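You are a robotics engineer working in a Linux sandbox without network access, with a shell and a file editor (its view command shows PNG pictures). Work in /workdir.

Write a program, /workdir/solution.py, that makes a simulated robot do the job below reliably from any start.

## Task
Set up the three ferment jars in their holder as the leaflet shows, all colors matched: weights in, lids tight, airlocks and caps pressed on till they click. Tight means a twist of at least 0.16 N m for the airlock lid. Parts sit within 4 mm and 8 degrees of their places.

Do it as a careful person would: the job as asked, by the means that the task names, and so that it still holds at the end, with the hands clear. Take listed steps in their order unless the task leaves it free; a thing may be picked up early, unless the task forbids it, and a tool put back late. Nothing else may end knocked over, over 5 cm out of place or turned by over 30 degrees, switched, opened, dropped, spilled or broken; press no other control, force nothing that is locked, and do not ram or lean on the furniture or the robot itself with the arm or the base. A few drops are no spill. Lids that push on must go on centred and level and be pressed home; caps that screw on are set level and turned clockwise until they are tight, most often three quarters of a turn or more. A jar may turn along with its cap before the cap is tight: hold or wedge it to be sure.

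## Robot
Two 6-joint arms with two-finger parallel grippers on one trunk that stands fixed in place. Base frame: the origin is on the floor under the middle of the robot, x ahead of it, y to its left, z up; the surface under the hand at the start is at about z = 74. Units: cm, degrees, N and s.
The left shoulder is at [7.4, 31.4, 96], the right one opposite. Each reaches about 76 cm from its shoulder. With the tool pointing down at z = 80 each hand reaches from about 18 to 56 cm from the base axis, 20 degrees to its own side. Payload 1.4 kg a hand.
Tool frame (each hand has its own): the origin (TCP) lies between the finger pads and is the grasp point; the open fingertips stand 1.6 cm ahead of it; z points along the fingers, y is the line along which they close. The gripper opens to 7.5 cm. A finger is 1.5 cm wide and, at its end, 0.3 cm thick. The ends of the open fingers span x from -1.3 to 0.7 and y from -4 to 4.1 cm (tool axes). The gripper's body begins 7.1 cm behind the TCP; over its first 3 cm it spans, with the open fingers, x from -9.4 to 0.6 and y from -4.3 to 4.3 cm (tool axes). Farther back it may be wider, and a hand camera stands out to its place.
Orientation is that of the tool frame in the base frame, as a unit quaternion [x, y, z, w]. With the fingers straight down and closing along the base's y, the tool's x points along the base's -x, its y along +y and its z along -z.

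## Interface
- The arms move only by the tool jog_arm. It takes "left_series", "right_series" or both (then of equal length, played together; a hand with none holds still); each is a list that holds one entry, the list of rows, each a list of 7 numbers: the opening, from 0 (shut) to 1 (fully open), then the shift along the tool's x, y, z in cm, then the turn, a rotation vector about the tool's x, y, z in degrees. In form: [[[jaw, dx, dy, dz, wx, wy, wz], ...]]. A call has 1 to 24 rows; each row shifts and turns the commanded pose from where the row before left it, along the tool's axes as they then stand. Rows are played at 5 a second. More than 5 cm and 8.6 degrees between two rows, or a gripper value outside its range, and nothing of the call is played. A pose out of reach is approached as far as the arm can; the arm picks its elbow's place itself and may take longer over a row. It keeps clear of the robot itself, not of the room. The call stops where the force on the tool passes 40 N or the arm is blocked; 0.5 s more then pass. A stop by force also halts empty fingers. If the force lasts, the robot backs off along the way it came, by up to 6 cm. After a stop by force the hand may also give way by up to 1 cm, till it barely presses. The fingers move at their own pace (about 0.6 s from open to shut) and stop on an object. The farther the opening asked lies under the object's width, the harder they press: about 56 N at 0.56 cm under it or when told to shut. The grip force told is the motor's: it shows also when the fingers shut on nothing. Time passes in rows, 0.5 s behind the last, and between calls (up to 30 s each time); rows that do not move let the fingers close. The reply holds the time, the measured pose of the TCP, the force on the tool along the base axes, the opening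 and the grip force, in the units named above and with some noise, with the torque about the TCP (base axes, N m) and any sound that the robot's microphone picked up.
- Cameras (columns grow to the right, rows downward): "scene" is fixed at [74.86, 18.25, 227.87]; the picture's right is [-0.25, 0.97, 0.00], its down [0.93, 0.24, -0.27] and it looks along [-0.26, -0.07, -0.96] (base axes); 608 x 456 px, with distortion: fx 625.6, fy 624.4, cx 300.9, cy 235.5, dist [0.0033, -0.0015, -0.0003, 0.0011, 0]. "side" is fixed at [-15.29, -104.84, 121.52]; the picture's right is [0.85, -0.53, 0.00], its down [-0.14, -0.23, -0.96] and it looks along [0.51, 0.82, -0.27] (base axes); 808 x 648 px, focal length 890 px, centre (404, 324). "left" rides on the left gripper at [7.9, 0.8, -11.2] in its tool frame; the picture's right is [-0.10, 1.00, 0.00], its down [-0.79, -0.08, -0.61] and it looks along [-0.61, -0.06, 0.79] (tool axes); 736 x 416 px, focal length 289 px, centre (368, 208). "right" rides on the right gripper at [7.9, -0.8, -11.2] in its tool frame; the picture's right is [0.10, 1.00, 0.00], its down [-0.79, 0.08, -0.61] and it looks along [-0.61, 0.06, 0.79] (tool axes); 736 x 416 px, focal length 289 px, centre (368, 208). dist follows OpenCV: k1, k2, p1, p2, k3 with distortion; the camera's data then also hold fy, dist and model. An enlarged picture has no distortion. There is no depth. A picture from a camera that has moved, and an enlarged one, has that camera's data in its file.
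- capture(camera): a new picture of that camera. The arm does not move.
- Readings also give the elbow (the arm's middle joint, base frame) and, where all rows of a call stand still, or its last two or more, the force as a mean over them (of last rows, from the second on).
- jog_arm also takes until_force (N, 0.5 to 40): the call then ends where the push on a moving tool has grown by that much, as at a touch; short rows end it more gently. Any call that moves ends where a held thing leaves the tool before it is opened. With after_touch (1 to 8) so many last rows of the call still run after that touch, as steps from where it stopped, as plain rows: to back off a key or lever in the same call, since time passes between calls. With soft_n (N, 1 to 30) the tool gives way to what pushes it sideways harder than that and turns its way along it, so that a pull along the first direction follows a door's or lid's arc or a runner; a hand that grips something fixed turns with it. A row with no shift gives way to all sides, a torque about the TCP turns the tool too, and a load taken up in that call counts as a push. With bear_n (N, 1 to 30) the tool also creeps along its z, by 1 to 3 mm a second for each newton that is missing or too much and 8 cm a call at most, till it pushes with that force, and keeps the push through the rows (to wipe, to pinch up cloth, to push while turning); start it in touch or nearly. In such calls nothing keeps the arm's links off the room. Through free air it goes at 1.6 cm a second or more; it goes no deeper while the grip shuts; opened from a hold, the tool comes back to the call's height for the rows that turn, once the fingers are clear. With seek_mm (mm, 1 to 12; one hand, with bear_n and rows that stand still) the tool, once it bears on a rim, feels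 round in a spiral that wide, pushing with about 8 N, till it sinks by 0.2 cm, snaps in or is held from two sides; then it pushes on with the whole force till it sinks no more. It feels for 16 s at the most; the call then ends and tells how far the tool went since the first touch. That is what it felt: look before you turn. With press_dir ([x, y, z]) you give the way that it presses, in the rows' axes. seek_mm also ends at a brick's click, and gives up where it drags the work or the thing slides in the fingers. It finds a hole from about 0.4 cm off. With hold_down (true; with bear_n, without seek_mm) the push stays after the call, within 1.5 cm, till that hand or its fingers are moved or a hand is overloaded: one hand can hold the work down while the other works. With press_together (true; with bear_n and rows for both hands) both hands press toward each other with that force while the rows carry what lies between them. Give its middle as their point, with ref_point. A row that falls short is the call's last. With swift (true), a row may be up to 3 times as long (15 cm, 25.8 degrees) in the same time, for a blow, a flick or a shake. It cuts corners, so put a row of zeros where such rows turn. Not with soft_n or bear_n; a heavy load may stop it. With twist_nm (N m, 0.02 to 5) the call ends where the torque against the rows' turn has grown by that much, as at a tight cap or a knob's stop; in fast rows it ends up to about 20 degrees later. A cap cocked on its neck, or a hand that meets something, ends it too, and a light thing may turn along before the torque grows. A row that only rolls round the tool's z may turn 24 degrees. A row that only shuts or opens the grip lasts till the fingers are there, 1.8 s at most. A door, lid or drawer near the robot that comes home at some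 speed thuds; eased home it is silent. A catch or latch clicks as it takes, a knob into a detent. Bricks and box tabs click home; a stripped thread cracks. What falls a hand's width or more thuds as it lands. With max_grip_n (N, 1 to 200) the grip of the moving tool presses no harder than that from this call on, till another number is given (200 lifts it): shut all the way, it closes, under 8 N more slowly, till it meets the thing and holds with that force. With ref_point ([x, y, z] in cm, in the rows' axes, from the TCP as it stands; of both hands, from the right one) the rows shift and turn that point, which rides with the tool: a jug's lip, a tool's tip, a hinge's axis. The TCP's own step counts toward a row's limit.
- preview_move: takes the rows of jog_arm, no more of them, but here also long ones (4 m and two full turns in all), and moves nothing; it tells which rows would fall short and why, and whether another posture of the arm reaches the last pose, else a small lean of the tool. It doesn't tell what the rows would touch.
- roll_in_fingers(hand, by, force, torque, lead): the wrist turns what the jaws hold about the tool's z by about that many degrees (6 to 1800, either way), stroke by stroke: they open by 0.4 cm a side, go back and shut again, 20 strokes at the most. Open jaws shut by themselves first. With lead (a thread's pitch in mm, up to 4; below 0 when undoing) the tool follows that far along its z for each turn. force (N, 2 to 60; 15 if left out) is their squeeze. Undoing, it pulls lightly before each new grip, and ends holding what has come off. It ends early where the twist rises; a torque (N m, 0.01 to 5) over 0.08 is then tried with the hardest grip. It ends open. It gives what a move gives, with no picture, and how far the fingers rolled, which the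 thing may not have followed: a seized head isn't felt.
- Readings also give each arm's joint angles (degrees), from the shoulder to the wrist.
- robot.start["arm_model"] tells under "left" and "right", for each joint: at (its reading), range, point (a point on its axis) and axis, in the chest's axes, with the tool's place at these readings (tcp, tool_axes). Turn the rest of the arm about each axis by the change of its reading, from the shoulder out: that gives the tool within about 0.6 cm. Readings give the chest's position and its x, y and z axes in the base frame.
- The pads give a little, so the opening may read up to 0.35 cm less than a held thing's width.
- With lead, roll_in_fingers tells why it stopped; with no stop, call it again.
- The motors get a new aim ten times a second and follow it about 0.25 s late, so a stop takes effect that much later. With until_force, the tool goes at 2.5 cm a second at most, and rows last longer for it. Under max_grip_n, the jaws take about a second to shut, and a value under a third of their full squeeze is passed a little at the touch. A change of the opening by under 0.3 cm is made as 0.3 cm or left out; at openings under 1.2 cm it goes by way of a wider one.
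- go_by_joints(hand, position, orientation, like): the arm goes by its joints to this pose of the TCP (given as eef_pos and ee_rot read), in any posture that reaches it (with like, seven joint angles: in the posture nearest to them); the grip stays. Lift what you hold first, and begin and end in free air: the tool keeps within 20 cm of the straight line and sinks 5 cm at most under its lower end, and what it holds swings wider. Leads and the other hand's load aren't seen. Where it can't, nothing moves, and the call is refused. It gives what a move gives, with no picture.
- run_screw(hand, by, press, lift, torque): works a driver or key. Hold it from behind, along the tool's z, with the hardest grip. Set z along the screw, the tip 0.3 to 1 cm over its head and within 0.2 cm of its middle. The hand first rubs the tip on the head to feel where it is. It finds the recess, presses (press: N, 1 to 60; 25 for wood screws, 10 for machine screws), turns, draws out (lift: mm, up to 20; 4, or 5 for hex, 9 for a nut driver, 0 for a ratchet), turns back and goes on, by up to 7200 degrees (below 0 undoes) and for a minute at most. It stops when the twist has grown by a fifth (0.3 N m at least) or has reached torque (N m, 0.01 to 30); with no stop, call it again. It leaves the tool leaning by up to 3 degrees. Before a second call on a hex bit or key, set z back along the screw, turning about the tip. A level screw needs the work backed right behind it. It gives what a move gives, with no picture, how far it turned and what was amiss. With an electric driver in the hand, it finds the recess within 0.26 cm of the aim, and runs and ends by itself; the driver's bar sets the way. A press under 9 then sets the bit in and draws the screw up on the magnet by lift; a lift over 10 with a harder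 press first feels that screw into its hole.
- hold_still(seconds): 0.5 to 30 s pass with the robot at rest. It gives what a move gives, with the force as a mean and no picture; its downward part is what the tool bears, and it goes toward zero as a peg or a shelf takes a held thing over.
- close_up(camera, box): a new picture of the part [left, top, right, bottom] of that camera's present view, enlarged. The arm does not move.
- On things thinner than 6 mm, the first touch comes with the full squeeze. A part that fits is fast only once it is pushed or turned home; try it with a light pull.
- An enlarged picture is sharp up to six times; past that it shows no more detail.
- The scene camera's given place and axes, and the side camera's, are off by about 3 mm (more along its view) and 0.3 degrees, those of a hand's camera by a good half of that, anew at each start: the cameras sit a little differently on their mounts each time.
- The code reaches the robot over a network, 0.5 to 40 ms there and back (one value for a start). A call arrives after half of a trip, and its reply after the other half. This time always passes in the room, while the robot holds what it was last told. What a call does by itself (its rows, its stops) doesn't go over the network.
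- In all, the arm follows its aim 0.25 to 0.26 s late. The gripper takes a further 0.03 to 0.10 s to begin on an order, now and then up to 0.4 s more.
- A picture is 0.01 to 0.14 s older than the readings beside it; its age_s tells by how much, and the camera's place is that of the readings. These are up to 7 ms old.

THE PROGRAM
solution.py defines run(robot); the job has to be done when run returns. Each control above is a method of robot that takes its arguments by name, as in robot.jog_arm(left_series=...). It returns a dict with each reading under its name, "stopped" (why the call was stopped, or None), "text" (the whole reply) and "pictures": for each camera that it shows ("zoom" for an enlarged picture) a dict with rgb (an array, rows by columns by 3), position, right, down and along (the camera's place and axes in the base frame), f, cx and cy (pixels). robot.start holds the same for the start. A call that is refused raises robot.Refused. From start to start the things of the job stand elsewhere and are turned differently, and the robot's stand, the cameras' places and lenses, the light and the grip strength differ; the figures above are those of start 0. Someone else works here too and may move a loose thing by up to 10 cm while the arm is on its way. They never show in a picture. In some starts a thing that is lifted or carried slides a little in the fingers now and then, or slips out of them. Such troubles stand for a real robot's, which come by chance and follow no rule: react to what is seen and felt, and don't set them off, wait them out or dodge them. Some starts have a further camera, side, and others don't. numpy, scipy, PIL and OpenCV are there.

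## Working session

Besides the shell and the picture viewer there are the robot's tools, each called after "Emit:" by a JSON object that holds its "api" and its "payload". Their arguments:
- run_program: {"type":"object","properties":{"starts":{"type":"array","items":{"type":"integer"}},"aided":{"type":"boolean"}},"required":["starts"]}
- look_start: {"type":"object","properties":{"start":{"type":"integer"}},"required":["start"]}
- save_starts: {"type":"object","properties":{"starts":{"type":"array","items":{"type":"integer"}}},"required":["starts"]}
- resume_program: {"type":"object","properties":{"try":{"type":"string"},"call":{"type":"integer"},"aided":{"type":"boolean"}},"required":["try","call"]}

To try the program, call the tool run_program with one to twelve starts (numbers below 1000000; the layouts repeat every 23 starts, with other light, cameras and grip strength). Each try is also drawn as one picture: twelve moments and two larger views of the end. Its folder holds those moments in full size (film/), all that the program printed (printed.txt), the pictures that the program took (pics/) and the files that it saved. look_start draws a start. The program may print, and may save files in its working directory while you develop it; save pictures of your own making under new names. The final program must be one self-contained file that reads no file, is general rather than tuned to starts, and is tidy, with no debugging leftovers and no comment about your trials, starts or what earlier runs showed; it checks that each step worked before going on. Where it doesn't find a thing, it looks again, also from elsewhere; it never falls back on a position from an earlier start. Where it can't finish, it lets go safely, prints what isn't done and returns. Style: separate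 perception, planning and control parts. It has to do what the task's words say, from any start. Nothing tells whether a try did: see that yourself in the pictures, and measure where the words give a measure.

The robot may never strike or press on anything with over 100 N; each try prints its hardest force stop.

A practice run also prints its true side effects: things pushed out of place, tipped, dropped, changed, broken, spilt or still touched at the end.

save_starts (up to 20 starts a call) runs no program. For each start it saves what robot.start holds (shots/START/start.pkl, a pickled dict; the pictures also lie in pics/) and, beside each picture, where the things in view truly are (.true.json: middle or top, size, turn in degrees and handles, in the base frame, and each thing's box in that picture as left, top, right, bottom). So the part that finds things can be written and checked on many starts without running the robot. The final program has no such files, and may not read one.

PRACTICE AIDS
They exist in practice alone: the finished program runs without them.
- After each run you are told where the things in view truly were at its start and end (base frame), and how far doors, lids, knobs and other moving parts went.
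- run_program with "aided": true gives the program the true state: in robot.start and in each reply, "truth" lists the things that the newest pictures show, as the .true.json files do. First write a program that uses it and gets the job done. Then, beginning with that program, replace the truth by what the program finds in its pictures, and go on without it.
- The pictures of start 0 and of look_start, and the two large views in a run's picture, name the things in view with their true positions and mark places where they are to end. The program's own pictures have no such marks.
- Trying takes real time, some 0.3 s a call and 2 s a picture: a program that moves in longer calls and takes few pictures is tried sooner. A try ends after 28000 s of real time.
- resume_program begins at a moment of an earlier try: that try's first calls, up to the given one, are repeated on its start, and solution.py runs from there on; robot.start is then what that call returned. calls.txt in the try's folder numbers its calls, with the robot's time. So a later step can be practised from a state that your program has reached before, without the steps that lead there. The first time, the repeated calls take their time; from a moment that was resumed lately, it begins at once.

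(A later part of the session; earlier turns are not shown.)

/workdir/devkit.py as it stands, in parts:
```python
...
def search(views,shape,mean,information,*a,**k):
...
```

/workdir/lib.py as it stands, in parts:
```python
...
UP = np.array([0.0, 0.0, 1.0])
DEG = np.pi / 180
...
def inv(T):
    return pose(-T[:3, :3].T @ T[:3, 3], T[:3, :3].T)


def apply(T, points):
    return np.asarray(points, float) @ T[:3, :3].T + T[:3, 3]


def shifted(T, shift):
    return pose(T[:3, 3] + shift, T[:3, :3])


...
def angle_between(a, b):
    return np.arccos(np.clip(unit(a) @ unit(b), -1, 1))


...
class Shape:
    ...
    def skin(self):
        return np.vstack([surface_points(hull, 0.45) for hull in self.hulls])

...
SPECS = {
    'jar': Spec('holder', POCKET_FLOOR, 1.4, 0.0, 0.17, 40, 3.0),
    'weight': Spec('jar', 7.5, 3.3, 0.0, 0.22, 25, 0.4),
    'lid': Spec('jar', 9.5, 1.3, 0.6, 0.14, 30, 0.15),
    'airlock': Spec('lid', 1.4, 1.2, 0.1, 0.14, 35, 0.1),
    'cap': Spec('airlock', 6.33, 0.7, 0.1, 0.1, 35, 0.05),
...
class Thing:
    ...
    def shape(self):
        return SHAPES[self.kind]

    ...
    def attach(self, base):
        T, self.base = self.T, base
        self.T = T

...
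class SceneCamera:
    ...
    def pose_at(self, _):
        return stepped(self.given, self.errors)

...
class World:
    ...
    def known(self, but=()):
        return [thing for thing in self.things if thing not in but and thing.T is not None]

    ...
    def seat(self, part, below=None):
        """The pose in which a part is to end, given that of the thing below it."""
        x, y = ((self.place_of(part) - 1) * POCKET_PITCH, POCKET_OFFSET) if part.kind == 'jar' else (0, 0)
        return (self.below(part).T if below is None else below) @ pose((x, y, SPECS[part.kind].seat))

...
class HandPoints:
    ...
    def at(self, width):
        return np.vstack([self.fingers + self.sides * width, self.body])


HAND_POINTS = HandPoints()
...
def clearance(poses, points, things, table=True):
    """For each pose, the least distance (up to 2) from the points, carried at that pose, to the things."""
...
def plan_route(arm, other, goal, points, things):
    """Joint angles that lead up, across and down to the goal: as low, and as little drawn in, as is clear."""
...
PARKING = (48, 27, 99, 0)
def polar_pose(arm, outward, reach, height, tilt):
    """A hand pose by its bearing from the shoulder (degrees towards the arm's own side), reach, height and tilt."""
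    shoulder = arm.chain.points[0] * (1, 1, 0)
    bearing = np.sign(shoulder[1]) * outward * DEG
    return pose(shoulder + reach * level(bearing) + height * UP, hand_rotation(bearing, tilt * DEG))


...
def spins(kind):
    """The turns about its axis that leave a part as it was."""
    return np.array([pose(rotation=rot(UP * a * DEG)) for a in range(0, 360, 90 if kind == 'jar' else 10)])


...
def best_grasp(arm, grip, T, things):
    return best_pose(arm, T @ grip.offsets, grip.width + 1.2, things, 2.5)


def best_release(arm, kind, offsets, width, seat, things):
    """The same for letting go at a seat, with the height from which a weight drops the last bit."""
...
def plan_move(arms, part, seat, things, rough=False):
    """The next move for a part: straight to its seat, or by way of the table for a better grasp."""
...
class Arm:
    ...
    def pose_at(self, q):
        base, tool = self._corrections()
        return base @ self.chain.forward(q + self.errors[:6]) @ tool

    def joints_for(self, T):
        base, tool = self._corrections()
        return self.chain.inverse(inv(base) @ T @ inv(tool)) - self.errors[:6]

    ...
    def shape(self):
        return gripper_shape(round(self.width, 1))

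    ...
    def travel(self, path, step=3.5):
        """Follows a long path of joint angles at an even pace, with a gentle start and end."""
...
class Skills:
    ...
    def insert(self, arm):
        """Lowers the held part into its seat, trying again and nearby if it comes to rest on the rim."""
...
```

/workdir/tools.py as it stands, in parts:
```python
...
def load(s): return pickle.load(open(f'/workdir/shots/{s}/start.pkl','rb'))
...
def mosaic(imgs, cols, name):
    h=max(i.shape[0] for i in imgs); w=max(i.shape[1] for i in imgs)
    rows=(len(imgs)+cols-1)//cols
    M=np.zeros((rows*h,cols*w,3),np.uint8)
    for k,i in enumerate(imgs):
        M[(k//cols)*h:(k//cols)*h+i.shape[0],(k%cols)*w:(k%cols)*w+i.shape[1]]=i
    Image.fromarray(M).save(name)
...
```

View /workdir/runs/024_start119/film.png

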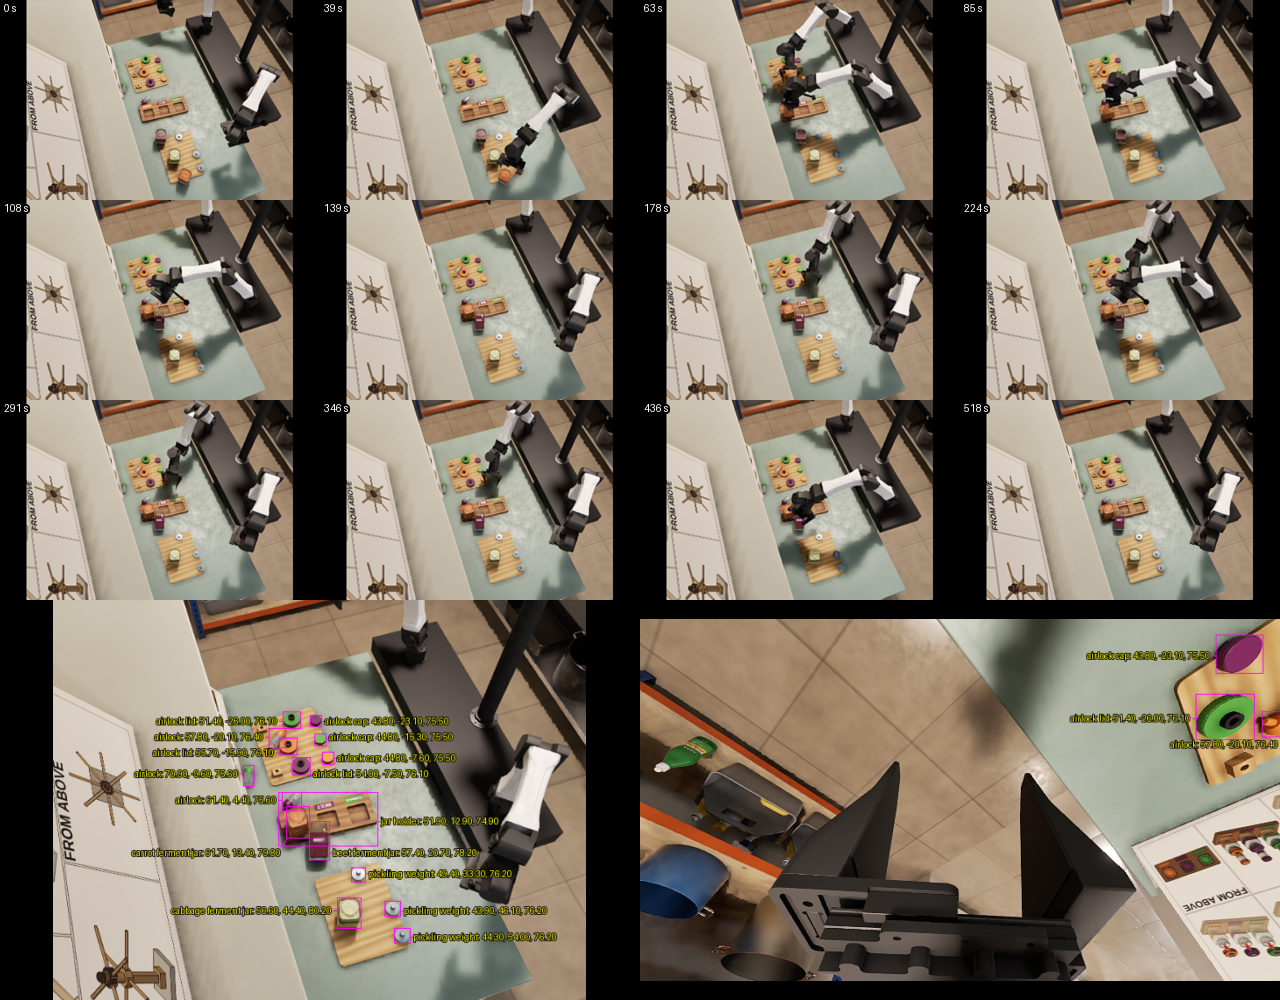

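```bash
cd /workdir; grep -l "left the tool" runs/*/dev.txt runs/*/printed.txt 2>/dev/null | while read f; do echo $f; grep "left the tool" $f | grep -v ODD | cut -c1-140; done; echo; grep -h "shut .*jar" runs/02[1-4]*/dev.txt | awk '{print $7,$9}' | tr '\n' ';'; echo; grep -h "HOLD .*jar" runs/024*/dev.txt | awk '{print $6,$8}' | sort | uniq -c; grep -c "shut" runs/02*/dev.txt | awk -F: '{s+=$2} END {print s}'; cat runs/024_start119/pics/074_left.json | head -30
```

```text
runs/010_start23/dev.txt
[237 321s] TEXT ["left joints allow a turn about the tool's z of: [110.0, -130.0]", 'stopped in row 5 (left hand): the held thing left the t
[237 321s] TROUBLE the left arm was stopped (stopped in row 5 (left hand): the held thing left the tool; the commanded pose is now the measu
runs/017_start27/dev.txt
[127 173s] PRINT green jar: stopped in row 4 (left hand): the held thing left the tool; the commanded pose is now the measured one
[424 567s] PRINT orange lid: stopped in row 2 (left hand): the held thing left the tool; the commanded pose is now the measured one
runs/021_start103/dev.txt
[150 242s] PRINT purple airlock: stopped in row 24 (right hand): the held thing left the tool; the commanded pose is now the measured one
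runs/024_start114/dev.txt
[118 154s] PRINT orange jar: stopped in row 4 (left hand): the held thing left the tool; the commanded pose is now the measured one
runs/024_start119/dev.txt
[74 99s] PRINT purple jar: stopped in row 5 (left hand): the held thing left the tool; the commanded pose is now the measured one
runs/010_start23/printed.txt
trouble the left arm was stopped (stopped in row 5 (left hand): the held thing left the tool; the commanded pose is now the measured one)
runs/017_start27/printed.txt
green jar: stopped in row 4 (left hand): the held thing left the tool; the commanded pose is now the measured one
orange lid: stopped in row 2 (left hand): the held thing left the tool; the commanded pose is now the measured one
runs/021_start103/printed.txt
purple airlock: stopped in row 24 (right hand): the held thing left the tool; the commanded pose is now the measured one
runs/024_start114/printed.txt
orange jar: stopped in row 4 (left hand): the held thing left the tool; the commanded pose is now the measured one
runs/024_start119/printed.txt
purple jar: stopped in row 5 (left hand): the held thing left the tool; the commanded pose is now the measured one

5.01 35.0;5.03 35.4;4.99 32.4;5.05 35.5;5.02 34.3;5.04 38.1;5.01 32.9;5.06 34.1;5.05 38.5;5.04 37.0;5.00 34.8;5.05 35.3;5.00 35.7;5.04 34.8;5.04 34.7;5.04 34.4;5.00 38.1;5.00 39.1;5.04 37.6;5.01 33.4;5.04 33.0;5.01 32.9;5.02 34.6;5.05 35.1;5.02 35.2;5.05 35.6;4.99 33.8;5.04 33.6;5.02 33.6;5.02 32.3;5.02 33.1;5.06 32.3;5.04 35.4;5.06 35.0;5.06 35.3;5.07 35.2;5.07 35.4;5.04 34.8;5.04 32.8;5.04 33.5;5.05 38.6;5.05 39.1;5.02 40.0;
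      2 left t14
      6 left t21
     10 left t28
     12 left t35
      4 left t42
      6 left t49
424
{"position": [46.49, 36.56, 95.58], "right": [0.3466, 0.9379, 0.0126], "down": [0.2835, -0.1176, 0.9518], "along": [0.8942, -0.3264, -0.3066], "f": 289.0, "cx": 368.0, "cy": 208.0, "age_s": 0.024}
```

```bash
cd /workdir; cat > tmp/slip.py <<'EOF'
import sys; sys.path.insert(0,'/workdir')
import pickle, os
os.chdir('/workdir/tmp')
from devkit import *
for run,ck,col in (('024_start119',60,'purple'),('024_start114',106,'orange')):
    job,calls=pickle.load(open(f'/workdir/runs/{run}/ck_{ck}.pkl','rb'))
    w=job.world; part=[p for p in w.parts['jar'] if p.colour==col][0]
    move=plan_move(job.arms,part,w.seat(part),w.known([part]))
    arm=move.arm
    T=best_grasp(arm,move.grip,part.T,w.known([part]))[1]
    arm.q=arm.joints_for(T); part.attach(arm); arm.held=part; arm.grip=move.grip; arm.width=5.0; arm.opening=0
    arm.q=arm.joints_for(shifted(T,2.3*UP))
    other=job.skills.other(arm); other.q=other.joints_for(polar_pose(other,*PARKING))
    spec=SPECS['jar']
    offsets = spins(part.kind) @ inv(part.local)
    _, goal, drop = best_release(arm, part.kind, offsets, arm.grip.width, w.seat(part), w.known([part]))
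    goal=shifted(goal,(spec.travel+1.6)*UP)
    points=np.vstack([HAND_POINTS.at(5.0), apply(part.local, part.shape.skin[::5])])
    route=plan_route(arm,other,goal,points,w.known([part]))
    got=[]
    arm.follow=lambda path: got.append(path)
    arm.travel(route)
    print(run,'holder',w.holder.T[:3,3],[ (str(p),p.T[:3,3]) for p in w.parts['jar']+w.parts['weight']])
    for q in got[0]:
        P=arm.pose_at(q)@part.local
        print(P[:3,3],'lean %.1f'%(angle_between(P[:3,2],UP)/DEG),'room %.2f'%clearance(P[None],part.shape.skin,w.known([part]))[0], np.round(q/DEG))
EOF
python tmp/slip.py
```

```text
024_start119 holder [52.22 13.31 74.  ] [('green jar', array([56.89, 44.78, 74.93])), ('purple jar', array([59.95, 31.43, 77.14])), ('orange jar', array([61.88, 13.84, 74.4 ])), ('weight', array([44.02, 46.47, 74.99])), ('weight', array([49.6 , 33.75, 74.91])), ('weight', array([44.57, 54.37, 74.87]))]
[59.95 31.43 78.53] lean 0.9 room 2.00 [ -4.  42.  70.  37.  76. -16.]
[59.12 28.9  78.64] lean 1.5 room 2.00 [ -1.  40.  72.  36.  79. -11.]
[57.92 25.65 78.64] lean 2.0 room 2.00 [ 3. 38. 76. 34. 83. -5.]
[56.56 22.48 78.64] lean 2.1 room 2.00 [ 8. 35. 80. 32. 87.  1.]
[55.06 19.38 78.64] lean 1.7 room 1.59 [12. 33. 85. 30. 92.  8.]
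[53.42 16.38 78.64] lean 0.8 room 2.00 [17. 30. 89. 28. 96. 14.]
[52.3  14.51 78.44] lean 0.0 room 2.00 [20. 28. 92. 26. 99. 19.]
[52.3  14.51 77.4 ] lean 0.0 room 1.70 [20. 29. 93. 24. 99. 19.]
024_start114 holder [43.52  6.92 74.  ] [('green jar', array([53.13,  5.77, 74.4 ])), ('purple jar', array([43.53,  5.72, 74.4 ])), ('orange jar', array([59.62, 46.08, 77.19])), ('weight', array([44.9 , 50.23, 74.87])), ('weight', array([42.56, 34.27, 74.76])), ('weight', array([45.73, 43.07, 74.87]))]
[59.62 46.08 78.59] lean 0.6 room 2.00 [-17.  49.  58.  41.  91.   5.]
[59.62 46.09 81.37] lean 0.6 room 2.00 [-17.  49.  52.  47.  91.   5.]
[59.63 46.09 84.85] lean 0.6 room 2.00 [-17.  51.  40.  57.  91.   5.]
[59.05 45.55 87.7 ] lean 0.7 room 2.00 [-17.  53.  30.  65.  91.   4.]
[59.   42.9  87.69] lean 1.8 room 2.00 [-14.  53.  29.  67.  89.   0.]
[58.34 40.18 87.69] lean 3.1 room 2.00 [-12.  50.  35.  66.  87.  -4.]
[57.57 37.53 87.69] lean 4.3 room 2.00 [-9. 48. 39. 66. 85. -8.]
[56.7  34.95 87.7 ] lean 5.3 room 2.00 [ -7.  45.  43.  65.  83. -12.]
[55.73 32.44 87.71] lean 6.1 room 2.00 [ -4.  43.  47.  65.  81. -16.]
[54.67 30.   87.71] lean 6.7 room 2.00 [ -2.  40.  51.  65.  79. -20.]
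[53.51 27.63 87.72] lean 7.2 room 2.00 [  1.  38.  54.  65.  77. -24.]
[52.26 25.31 87.72] lean 7.5 room 2.00 [  3.  36.  57.  65.  75. -28.]
[50.92 23.06 87.73] lean 7.6 room 2.00 [  6.  34.  61.  65.  73. -32.]
[49.49 20.86 87.73] lean 7.5 room 2.00 [  8.  32.  64.  66.  71. -36.]
[47.95 18.72 87.72] lean 7.3 room 2.00 [ 11.  30.  67.  66.  69. -40.]
[46.31 16.65 87.71] lean 6.8 room 2.00 [ 13.  28.  70.  66.  67. -44.]
[44.56 14.64 87.71] lean 6.2 room 2.00 [ 16.  26.  73.  67.  65. -49.]
[42.7  12.69 87.7 ] lean 5.4 room 2.00 [ 19.  24.  76.  67.  63. -53.]
[40.72 10.82 87.69] lean 4.3 room 2.00 [ 21.  22.  79.  68.  61. -57.]
[38.62  9.03 87.69] lean 3.1 room 2.00 [ 24.  20.  82.  68.  59. -61.]
[36.39  7.33 87.69] lean 1.7 room 2.00 [ 27.  17.  84.  69.  57. -66.]
[34.03  5.74 87.7 ] lean 0.1 room 2.00 [ 30.  15.  87.  69.  55. -70.]
[33.94  5.67 84.37] lean 0.0 room 2.00 [ 30.  16.  95.  62.  55. -70.]
[33.94  5.66 80.88] lean 0.0 room 2.00 [ 30.  17. 101.  54.  55. -70.]
[33.94  5.67 78.44] lean 0.0 room 2.00 [ 30.  18. 105.  49.  55. -70.]
[33.93  5.67 77.4 ] lean 0.0 room 1.70 [ 30.  19. 106.  47.  55. -70.]
```

```bash
cd /workdir; ./L 024_start120 520 560 'follow_boards'; echo; ./L 024_start111 0 30; echo; ./L 024_start103 590 625 'follow_boards'; echo; ./L 024_start116 650 680 'follow_boards'
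```

```text
[523 780s] look 195 inspect airlock x1 score 0.59 len 24 surp 0.0 [0.01 0. 0.03] [-0.5 -0. -0.1]
[523 780s] HOLD orange airlock right h5.6 t52 at [43.8 -31.45 75.53]
[526 784s] look 196 inspect airlock x1 score 0.55 len 24 surp 0.7 [-0.11 -0.12 0.18] [0.7 -0. -0.4]
[530 788s] look 197 inspect airlock x1 score 0.53 len 23 surp 0.2 [-0.01 -0.04 0.1] [-0.8 -0. -0.1]
[530 788s] centre_fingers orange airlock shift [-0.01 -0.04 0.13] miss [-0.14 -0.03 -0.29] turn 0.4 q [-29. 61. 79. 61. 60. 55.]
[531 790s] shut orange airlock w 3.04 grip 32.5 est-true [0.65 -0.53 0.29] tilt 89/90
[538 805s] post_spotter left
[539 805s] look 200 view_seat lid x1 score 0.68 len 13 surp 1.2 [0.04 -0.04 0.01] [0.3 -0.8 0.]
[540 805s] look 201 view_seat lid x1 score 0.64 len 19 surp 1.6 [0.01 -0.36 -0.11] [0.2 0.2 -0.]
[540 805s] look 202 measure_held airlock x2 score 0.10 len 19 surp 6.9 [0.13 0.08 0.76] [-0.3 1.6 0.]
[540 805s] look 203 measure_held airlock x2 score 0.28 len 15 surp 27.2 [0.88 -0.08 2.47] [-2.4 -3.4 0.]
[540 805s] look 204 measure_held airlock x2 score 0.31 len 14 surp 13.0 [1.04 0.06 2.43] [-1. -1.7 0.]
[540 805s] look 205 measure_held airlock x2 score 0.46 len 12 surp 13.2 [2.71 0.83 1.61] [16.4 -50.1 -1.5]
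[540 805s] line_up est [2.93 1.09 5.41] lean 52.1 TRUE [4.4 1.4 4.78] tilt 74/0
[540 805s] PRINT orange airlock: the right arm cannot reach there
[542 815s] PRINT orange airlock: the orange airlock cannot be fitted as it is held
[543 816s] PRINT orange airlock: the orange airlock cannot be fitted as it is held
[544 817s] PRINT orange airlock: the orange airlock cannot be fitted as it is held
[545 818s] PRINT orange airlock: the orange airlock cannot be fitted as it is held
[546 820s] PRINT orange airlock: the orange airlock cannot be fitted as it is held
[546 820s] PRINT orange airlock: the orange airlock cannot be fitted as it is held
[546 820s] PRINT Giving up the orange airlock could not be fitted
[548 822s] ODD jog_arm {'heard': 'thud'}
[549 829s] ODD jog_arm {'heard': 'thud, thud, thud'}
[550 830s] PRINT Not done: green airlock, purple airlock, orange airlock, green cap, purple cap, orange cap.

[0 0s] SURVEY missing ['holder', 'parts tray', 'jar tray', 'leaflet']
[18 22s] Traceback (most recent call last):
 File "/workdir/exp_full.py", line 51, in run
 try: job.work()
 ~~~~~~~~^^
 File "/workdir/lib.py", line 2446, in work
 self.find([self.world.holder, *todo])
 ~~~~~~~~~^^^^^^^^^^^^^^^^^^^^^^^^^^^^
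 File "/workdir/lib.py", line 2395, in find
 self.survey(places)
 ~~~~~~~~~~~^^^^^^^^
 File "/workdir/exp_full.py", line 38, in g
 log(show(self,*a,**k)); return f(self,*a,**k)
 ~^^^^^^^^^^^^^
 File "/workdir/lib.py", line 2388, in survey
 self.eyes.make_out(shots)
 ~~~~~~~~~~~~~~~~~~^^^^^^^
 File "/workdir/lib.py", line 1233, in make_out
 self.calibrate(shots, lost)
 ~~~~~~~~~~~~~~^^^^^^^^^^^^^
 File "/workdir/lib.py", line 1155, in calibrate
 self.calibration.update(shot, board, fit)
 ~~~~~~~~~~~~~~~~~~~~~~~^^^^^^^^^^^^^^^^^^
 File "/workdir/lib.py", line 929, in update
 key.T = stepped(key.T, np.eye(6)[:, self.PLANAR] @ step[i])
 ~~~~~~~^^^^^^^^^^^^^^^^^^^^^^^^^^^^^^^^^^^^^^^^^^^^
 File "/workdir/lib.py", line 79, in stepped
 return pose(T[:3, 3] + step[:3], rot(step[3:]) @ T[:3, :3])
 ~^^^^^^^
TypeError: 'NoneType' object is not subscriptable

[18 22s] PRINT Not done: green jar, purple jar, orange jar, weight, weight, weight, green lid, purple lid, orange lid, green airlock, purple airlock, orange airlock, green cap, purple cap, o

[590 840s] look 253 inspect airlock x1 score 0.33 len 8 surp 6.7 [0.26 0.26 -0.44] [0.9 5.6 7.8]
[590 840s] look 254 inspect airlock x1 score 0.67 len 16 surp 0.3 [0.22 -0.26 0.01] [-0.2 -1.3 -0.7]
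[590 840s] centre_fingers purple airlock shift [0.23 -0.25 -0.01] miss [-0.06 0.25 0.] turn 0.1 q [7. 50. 96. -13. 85. 27.]
[591 842s] shut purple airlock w 3.00 grip 34.9 est-true [-0.09 -0.19 0.32] tilt 90/90
[598 858s] post_spotter left
[599 858s] look 260 view_seat lid x1 score 0.51 len 9 surp 1.2 [0.18 -0.03 -0.02] [0. 0.1 0.]
[600 858s] look 261 view_seat lid x1 score 0.65 len 23 surp 2.7 [0.17 -0.5 -0.1] [0.2 0.2 -0.]
[600 858s] look 262 measure_held airlock x2 score 0.49 len 23 surp 1.6 [0.2 -0.16 -0.17] [-0.8 -0.3 0.]
[600 858s] line_up est [-0.54 -0.56 2.42] lean 0.6 TRUE [-0.5 -0.6 2.48] tilt 1/0
[602 861s] look 263 view_seat lid x1 score 0.49 len 11 surp 2.2 [0.25 -0.04 -0.03] [-0. 0.1 0.]
[603 861s] look 264 view_seat lid x1 score 0.62 len 22 surp 2.3 [0.14 -0.4 -0.09] [0.3 0.2 -0.]
[603 861s] look 265 measure_held airlock x2 score 0.47 len 26 surp 2.0 [-0. 0.01 -0.04] [-2.2 0.4 0.1]
[603 861s] line_up est [-0.47 -1.11 1.25] lean 4.4 TRUE [-0.5 -1.2 1.38] tilt 2/0
[605 863s] PRINT purple airlock: the right arm was held up
[614 880s] post_spotter left
[615 880s] look 271 view_seat lid x1 score 0.46 len 8 surp 1.9 [0.22 -0.05 0.01] [-0.1 -0.2 -0.]
[616 880s] look 272 view_seat lid x1 score 0.64 len 23 surp 2.5 [0.14 -0.51 -0.07] [0.2 0.2 -0.]
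[616 880s] look 273 measure_held airlock x2 score 0.41 len 15 surp 1.3 [-0.01 0.06 0.31] [0.1 -0.2 -0.]
[616 880s] look 274 measure_held airlock x2 score 0.56 len 16 surp 1.1 [-0.05 -0. 0.3] [2.3 -1.4 -0.]
[616 880s] line_up est [-0.53 -0.05 4.36] lean 3.2 TRUE [-0.5 -0.1 4.28] tilt 3/0
[623 888s] look 275 view_seat lid x1 score 0.49 len 6 surp 1.4 [0.19 -0.04 0.] [-0.1 -0. -0.]
[624 888s] look 276 view_seat lid x1 score 0.64 len 23 surp 2.4 [0.15 -0.47 -0.07] [0.2 0.2 -0.]
[624 888s] look 277 measure_held airlock x2 score 0.49 len 25 surp 0.5 [0.01 -0.02 -0.07] [0.1 0.6 -0.]
[624 888s] line_up est [0.07 -0.18 1.6] lean 1.0 TRUE [0.1 -0.2 1.58] tilt 1/0

[652 948s] look 286 inspect airlock x1 score 0.70 len 16 surp 1.8 [-0.36 0.29 -0.14] [-0. 0.1 -2.6]
[656 952s] look 287 inspect airlock x1 score 0.75 len 7 surp 0.5 [0.01 -0.15 0.06] [-0.2 0.8 3.8]
[660 955s] look 288 inspect airlock x1 score 0.56 len 7 surp 1.4 [-0.12 0.28 0.09] [-1. 3.2 0.8]
[664 958s] look 289 inspect airlock x1 score 0.63 len 8 surp 0.6 [0.01 -0.24 -0.03] [0.6 -1.8 0.1]
[665 960s] PRINT green airlock: the fingers stay 0.6 cm from their place on the green airlock
[665 960s] HOLD green airlock right h0.6 t120 at [59.24 7.14 75.7]
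[668 963s] look 291 inspect airlock x1 score 0.66 len 20 surp 1.9 [0.33 -0.17 -0.04] [0.5 -2. -6.7]
[675 970s] look 292 inspect airlock x1 score 0.53 len 7 surp 5.0 [-0.37 0.54 -0.1] [-0.8 3.2 10.3]
[675 970s] centre_fingers green airlock shift [-0.2 0.04 0.06] miss [0.24 0.07 0.04] turn 0.3 q [23. 79. 54. -12. 50. 52.]
[676 971s] shut green airlock w 0.85 grip 35.4 est-true [-0.8 -0.28 -0.18] tilt 93/91
[678 973s] SETDOWN [34. -18.52 75.61]
```

```bash
cd /workdir; ./L 024_start117 835 960 'follow_boards|view_seat'; echo; grep -h centre_fingers runs/024*/dev.txt | python -c "
import sys,re,numpy as np
rows=[]
for l in sys.stdin:
    m=re.search(r'centre_fingers (.*) shift \[(.*?)\] miss \[(.*?)\] turn (\S+)',l)
    rows.append((m.group(1).split()[-1],np.linalg.norm(np.array(m.group(2).split(),float)),np.linalg.norm(np.array(m.group(3).split(),float)),float(m.group(4))))
for k in ('jar','weight','lid','airlock','cap'):
    a=np.array([r[1:] for r in rows if r[0]==k]); print(k,len(a),'shift',np.percentile(a[:,0],[50,90,100]).round(2),'miss',np.percentile(a[:,1],[50,90,100]).round(2),'turn',a[:,2].max())
"
```

```text
[841 1136s] look 365 measure_held cap x2 score 0.72 len 16 surp 0.2 [0.01 -0.05 -0.01] [0.4 0. -0.]
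[841 1136s] line_up est [-0.15 0.04 0.9] lean 0.7 TRUE [-0.4 -0.2 0.72] tilt 0/0
[847 1142s] lower h=0.62 lateral [0.5 -0.04] F [-6.5 1.3 3.]
[849 1142s] look 368 measure_held cap x2 score 0.47 len 11 surp 0.6 [-0.04 0.14 0.01] [-0.3 0.3 -0.]
[849 1142s] line_up est [0.44 0.21 0.82] lean 1.5 TRUE [0.2 -0.2 0.72] tilt 2/1
[855 1146s] look 371 measure_held cap x2 score 0.68 len 16 surp 0.6 [0.02 -0.1 -0.01] [-0. -0. -0.]
[855 1146s] line_up est [-0.07 -0.11 1.08] lean 0.3 TRUE [-0.3 -0.4 0.92] tilt 0/0
[861 1150s] look 374 measure_held cap x2 score 0.68 len 16 surp 0.0 [-0.01 -0. 0.] [-0. -0.1 0.]
[861 1150s] line_up est [0.05 0.12 1.09] lean 0.1 TRUE [-0.2 -0.2 1.02] tilt 1/0
[868 1156s] lower h=0.71 lateral [0.48 -0.1] F [-1. 1.4 3.4]
[870 1156s] look 377 measure_held cap x2 score 0.49 len 11 surp 0.1 [-0.07 0.05 -0.] [0.3 -0. 0.]
[870 1156s] line_up est [0.38 0.15 0.77] lean 1.8 TRUE [0.1 -0.1 0.62] tilt 2/1
[877 1161s] look 380 measure_held cap x2 score 0.64 len 11 surp 1.3 [0.15 0.03 -0.] [-0.5 0.1 -0.]
[877 1161s] line_up est [0.32 -0.28 1.01] lean 0.3 TRUE [0. -0.6 0.92] tilt 1/0
[885 1167s] look 383 measure_held cap x2 score 0.65 len 16 surp 1.7 [-0.12 -0.08 -0.04] [1.2 0.6 0.]
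[885 1167s] line_up est [-0.05 -0.24 0.94] lean 1.4 TRUE [-0.2 -0.5 0.82] tilt 0/0
[891 1172s] lower h=0.67 lateral [0.47 -0.17] F [-6. 1.8 3.3]
[893 1172s] look 386 measure_held cap x2 score 0.61 len 10 surp 1.3 [0.12 0.11 0.04] [-1. -0.9 -0.]
[893 1172s] line_up est [0.67 -0.3 0.91] lean 2.8 TRUE [0.3 -0.7 0.82] tilt 3/0
[893 1172s] PRINT orange cap: the orange cap does not go in
[894 1174s] SETDOWN [49. -10. 74.]
[898 1183s] look 388 measure_held cap x1 score 0.60 len 10 surp 0.2 [0.04 -0.05 -0.05] [0.7 1.5 -0.]
[900 1186s] lower h=-0.16 lateral [-0.12 -0.14] F [0. 0.6 3.5]
[904 1190s] look 389 inspect cap x1 score 0.76 len 13 surp 2.8 [-0.11 -0.65 0.07] [0. -0.4 0.]
[904 1190s] HOLD orange cap left h1.0 t45 at [48.78 -10.82 73.96]
[907 1192s] look 391 inspect cap x1 score 0.80 len 14 surp 0.2 [0.06 0.05 -0.08] [-0.1 0.4 -0.]
[910 1195s] look 392 inspect cap x1 score 0.78 len 13 surp 0.0 [-0.07 -0.03 0.02] [-0.1 -0.3 0.]
[910 1195s] centre_fingers orange cap shift [-0.07 -0.03 0.02] miss [-0. -0.06 -0.08] turn 0.2 q [44. 58. 79. -2. 91. 3.]
[911 1197s] shut orange cap w 3.80 grip 33.8 est-true [-0.17 -0.05 -0.24] tilt 1/0
[917 1208s] post_spotter right
[919 1208s] look 396 measure_held cap x2 score 0.51 len 13 surp 1.9 [-0.17 0. 0.29] [-1.4 -1.3 0.]
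[919 1208s] line_up est [-0.26 0.07 2.75] lean 1.7 TRUE [-0.3 0.1 2.62] tilt 1/0
[924 1211s] look 399 measure_held cap x2 score 0.51 len 17 surp 1.7 [0.04 -0.01 -0.08] [0.5 1.7 0.]
[924 1211s] line_up est [-0.05 0.11 0.84] lean 2.6 TRUE [-0.1 0.1 0.72] tilt 3/0
[931 1216s] look 402 measure_held cap x2 score 0.55 len 17 surp 0.1 [0.03 -0. -0.02] [0.3 0.2 -0.]
[931 1216s] line_up est [-0.04 0.02 0.87] lean 0.4 TRUE [-0.1 0. 0.72] tilt 1/0
[937 1222s] lower h=0.64 lateral [0.15 -0.1] F [2. -0.4 4.6]
[939 1222s] look 405 measure_held cap x2 score 0.52 len 15 surp 0.7 [-0.16 0.1 0.03] [-0.1 0.6 -0.]
[939 1222s] line_up est [-0.02 -0.01 0.74] lean 0.6 TRUE [0.1 -0.1 0.52] tilt 2/1
[947 1228s] look 408 measure_held cap x2 score 0.52 len 17 surp 1.3 [0.11 -0.08 -0.02] [0. -0.2 0.]
[947 1228s] line_up est [0.24 -0.13 1.13] lean 0.7 TRUE [0.2 -0.2 1.02] tilt 1/0
[953 1232s] look 411 measure_held cap x2 score 0.53 len 17 surp 0.1 [0.03 -0.01 -0.01] [0.1 -0.2 -0.]
[953 1232s] line_up est [-0.04 0.01 1.1] lean 0.4 TRUE [0. 0. 0.92] tilt 1/0
[960 1238s] lower h=-0.07 lateral [-0.03 -0.05] F [-2.4 1.5 3.2]

jar 33 shift [0.08 0.14 0.29] miss [0.18 0.24 0.29] turn 0.5
weight 30 shift [0.08 0.17 0.3 ] miss [0.18 0.24 0.28] turn 0.7
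lid 55 shift [0.09 0.18 0.27] miss [0.17 0.28 0.54] turn 0.9
airlock 32 shift [0.21 0.36 0.8 ] miss [0.23 0.45 0.53] turn 0.9
cap 22 shift [0.09 0.17 1.59] miss [0.19 0.29 0.3 ] turn 0.8
```

```bash
cd /workdir; python showlook.py 024_start120 197 202+205 202+205s 205r 205rs 196; cp tmp/a.png tmp/b.png;  python showlook.py 024_start103 262 262s 265 265s; ./L 024_start120 495 523 'follow_boards'
```

```text
[495 743s] look 188 view_seat jar x1 score 0.61 len 37 surp 4.7 [-0.11 -0.01 -0.04] [0.2 -0.3 -2.]
[496 743s] look 189 view_seat jar x1 score 0.51 len 31 surp 0.5 [-0.04 0.05 0.] [0.1 0. -0.3]
[496 743s] look 190 confirm lid x2 score 0.58 len 56 surp 0.1 [0.03 0.05 -0.06] [-0.4 0.1 -0.]
[496 743s] confirm green lid est [0.03 0.05 -0.06] lean 0.4 TRUE [0. 0. 0.] tilt 0/0
[496 743s] CHECKPOINT orange airlock
[496 743s] HOLD orange airlock right h5.6 t120 at [57.94 -33.23 75.66]
[500 756s] look 191 inspect airlock x1 score 0.63 len 24 surp 0.3 [0.2 -0.03 0.03] [0. -0.1 0.1]
[507 762s] look 192 inspect airlock x1 score 0.73 len 23 surp 0.4 [0.07 -0.13 0.13] [0. -0.1 -0.1]
[511 765s] look 193 inspect airlock x1 score 0.72 len 23 surp 0.1 [-0.02 -0.11 -0.02] [0. -0.1 -0.2]
[511 765s] centre_fingers orange airlock shift [0.05 -0.25 0.11] miss [-0.08 0.11 -0.1] turn 0.4 q [0. 60. 66. 23. 98. -6.]
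[512 767s] shut orange airlock w 3.04 grip 29.5 est-true [0.39 -0.41 0.22] tilt 89/90
[514 769s] SETDOWN [44. -31.48 75.61]
[517 773s] look 194 measure_held airlock x1 score 0.68 len 21 surp 0.3 [-0.07 -0.1 -0.03] [-0.3 0. 0.2]
[519 776s] lower h=-0.01 lateral [-0.16 0.06] F [0.5 0.4 3.8]
[523 780s] look 195 inspect airlock x1 score 0.59 len 24 surp 0.0 [0.01 0. 0.03] [-0.5 -0. -0.1]
[523 780s] HOLD orange airlock right h5.6 t52 at [43.8 -31.45 75.53]
```

View /workdir/tmp/b.png

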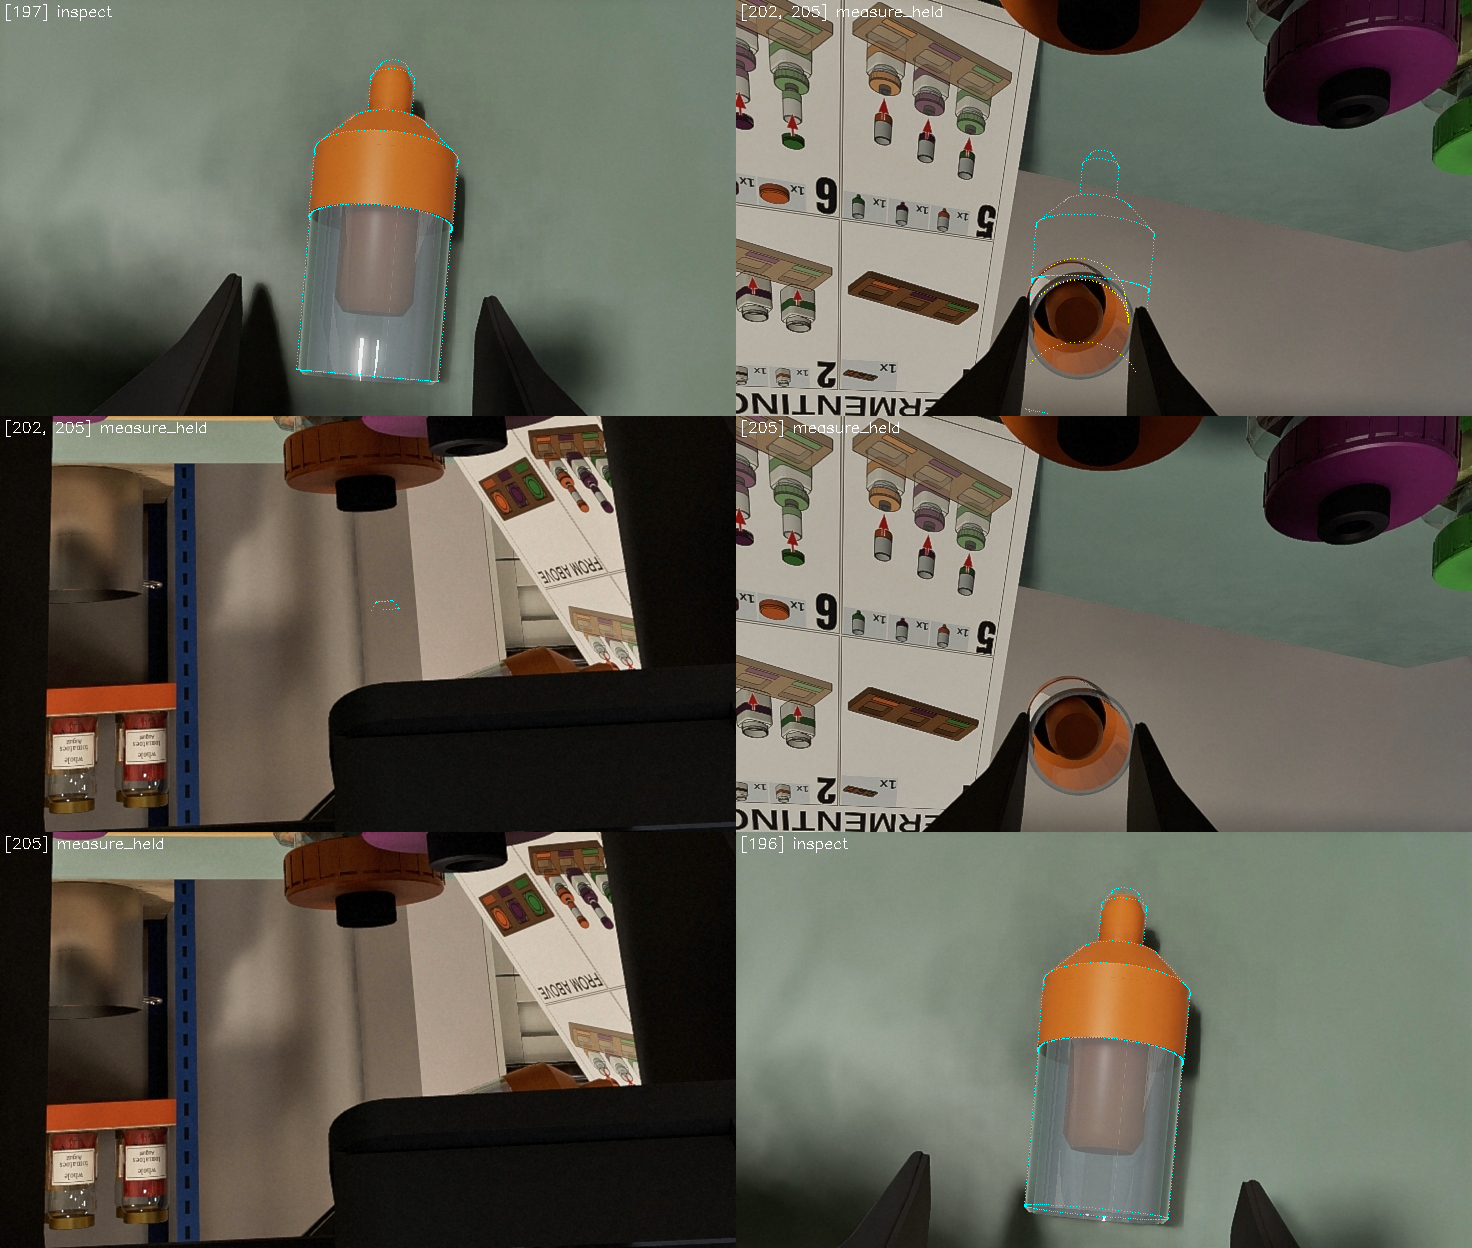

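```bash
cd /workdir; ls runs/024_start111/pics | grep png | tr '\n' ' '; python - <<'EOF'
import sys; sys.path.insert(0,'/workdir')
from tools import *
import glob
fs=sorted(glob.glob('/workdir/runs/024_start111/pics/*.png'))
ims=[cv2.resize(np.array(Image.open(f).convert('RGB')),(490,330)) for f in fs if 'side' not in f and '000_left' not in f and '000_right' not in f]
mosaic(ims,4,'/workdir/tmp/b.png')
EOF
ls tmp; sed -n 1,200p tmp/fake.py
```

```text
000_left.png 000_right.png 000_scene.png 000_side.png 002_zoom.png 003_zoom.png 004_zoom.png 006_left.png 009_left.png 011_left.png 015_right.png 017_right.png 020_right.png a.png
ab.py
ab2.py
ab3.py
ab4.py
b.png
body.pkl
c1.py
cal23.pkl
cal24.pkl
cal25.pkl
cal27.pkl
cal28.pkl
cal29.pkl
cal32.pkl
cal33.pkl
e1.py
e2.py
e3.py
err.pkl
f1.txt
f2.txt
f3.py
f4.py
fake.py
fine.py
fine2.py
fine3.py
m1.png
mkworlds.py
nolook_33_216.pkl
nolook_7t_112.pkl
nolook_7t_124.pkl
nolook_9t_427.pkl
nolook_9t_441.pkl
nolook_9t_450.pkl
nolook_9t_467.pkl
noroute_0t.pkl
noroute_29.pkl
noroute_33.pkl
o1
o2
p1.txt
p2.txt
slip.py
src_v1
src_v2
src_v3
t1.py
t2.py
t_airlock.png
t_cap.png
t_holder.png
t_jar.png
t_lid.png
t_weight.png
world0t.pkl
world10t.pkl
world11t.pkl
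world12t.pkl
world13t.pkl
world14t.pkl
world15t.pkl
world16t.pkl
world17t.pkl
world18t.pkl
world19t.pkl
world1t.pkl
world20t.pkl
world21t.pkl
world22t.pkl
world23.pkl
world24.pkl
world25.pkl
world27.pkl
world28.pkl
world29.pkl
world2t.pkl
world32.pkl
world33.pkl
world3t.pkl
world4t.pkl
world5t.pkl
world6t.pkl
world7t.pkl
world8t.pkl
world9t.pkl
"""Dry run on a kinematic stand-in with perfect perception: finds crashes in the control flow."""
import sys,pickle; sys.path.insert(0,'/workdir')
import lib
from lib import *
start=pickle.load(open('/workdir/shots/0/start.pkl','rb'))
class Fake:
    def __init__(s): s.start=start; s.job=None; s.n=0; s.tw=0; s.rows=0; s.calls=0; s.pics=0
    def reply(s,**k):
        r=dict(start); r.update(stopped=None,heard=None); r.update(k)
        for a in s.job.arms:
            q=a.aim-a.give(UP*a.load)
            q=q-np.clip(q-a.motors,-0.8*a.FRICTION+a.PLAY,0.8*a.FRICTION-a.PLAY)
            if k.get('stopped'): q=a.motors
            T=a.chain.forward(q); j=np.zeros(7); j[a.chain.real]=q/DEG
            r[a.name+'_joint angles']=j; r[a.name+'_eef_pos']=T[:3,3]; r[a.name+'_ee_rot']=Rotation.from_matrix(T[:3,:3]).as_quat()
            w=a.opening
            if w==0:
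                f=sys._getframe(2)
                while f and 'grip' not in f.f_locals: f=f.f_back
                w=(f.f_locals['grip'] if f else a.grip).width
            r[a.name+'_width']=w
        return r
    def jog_arm(s,**k):
        s.calls+=1
        for n in('left','right'):
            for row in k.get(n+'_series',[[]])[0]:
                s.rows+=1; assert np.isfinite(row).all() and np.linalg.norm(row[1:4])<5 and np.linalg.norm(row[4:])<8.6,row
        if 'twist_nm' in k:
            s.tw+=1
            if s.tw%8 in(5,6,7,0): return s.reply(stopped='the torque grew')
        return s.reply(heard='snap' if sys._getframe(2).f_code.co_name=='push' else None)
    def capture(s,camera,box=None):
        s.pics+=1; p=dict(start['pictures'][camera])
        for a in s.job.arms:
            if a.name==camera:
                C=a.chain.forward(a.motors)@a.mount; p.update(position=C[:3,3],right=C[:3,0],down=C[:3,1],along=C[:3,2])
        return dict(pictures={camera:p,'zoom':p})
    close_up=capture
lib.search_pose=lambda views,shape,mean,*a,**k: Fit(mean,np.eye(6),.6,50,0)
Eyes.forget_moved=lambda s,x: []
_pr=lib.plan_route
def pr(arm,other,goal,points,things):
    r=_pr(arm,other,goal,points,things)
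    if r is None:
        f=sys._getframe(2); print('  NOROUTE',arm.name,f.f_code.co_name,f.f_locals.get('part'),np.round(arm.q/DEG),np.round(arm.joints_for(goal)/DEG))
    return r
_ps=Skills.post_spotter
def ps(self,arm,part):
    _ps(self,arm,part)
    if not self.spotter: print('  NOSPOTTER',part)
Skills.post_spotter=ps
lib.plan_route=pr
_pt=lib.plan_turn
def pt(*a):
    h=_pt(*a); print('  turn',h.arm.name,h.grip.tilt,round(h.arc/DEG),'J3 %.0f'%(h.arm.joints_for(h.T)[2]/DEG),end=';'); return h
lib.plan_turn=pt
import time
for s in sys.argv[1:]:
    t0=time.time()
    R=Fake(); job=R.job=Job(R)
    def mk(shots):
        for t,P in zip(job.world.things,pickle.load(open(f'/workdir/tmp/world{s}.pkl','rb'))):
            if t.local is None: t.T=P
    job.eyes.make_out=mk
    def lower(arm,goal,f=job.skills.lower): f(arm,goal); arm.line(goal); return 0
    job.skills.lower=lower
    try: job.work()
    except Trouble as t: print('give up',t)
    job.finish(); print(s,R.calls,'calls',R.rows,'rows',R.pics,'pics','sim %.0f s'%(R.calls*.5+R.rows*.2),'cpu %.0f'%(time.time()-t0),flush=True)
```

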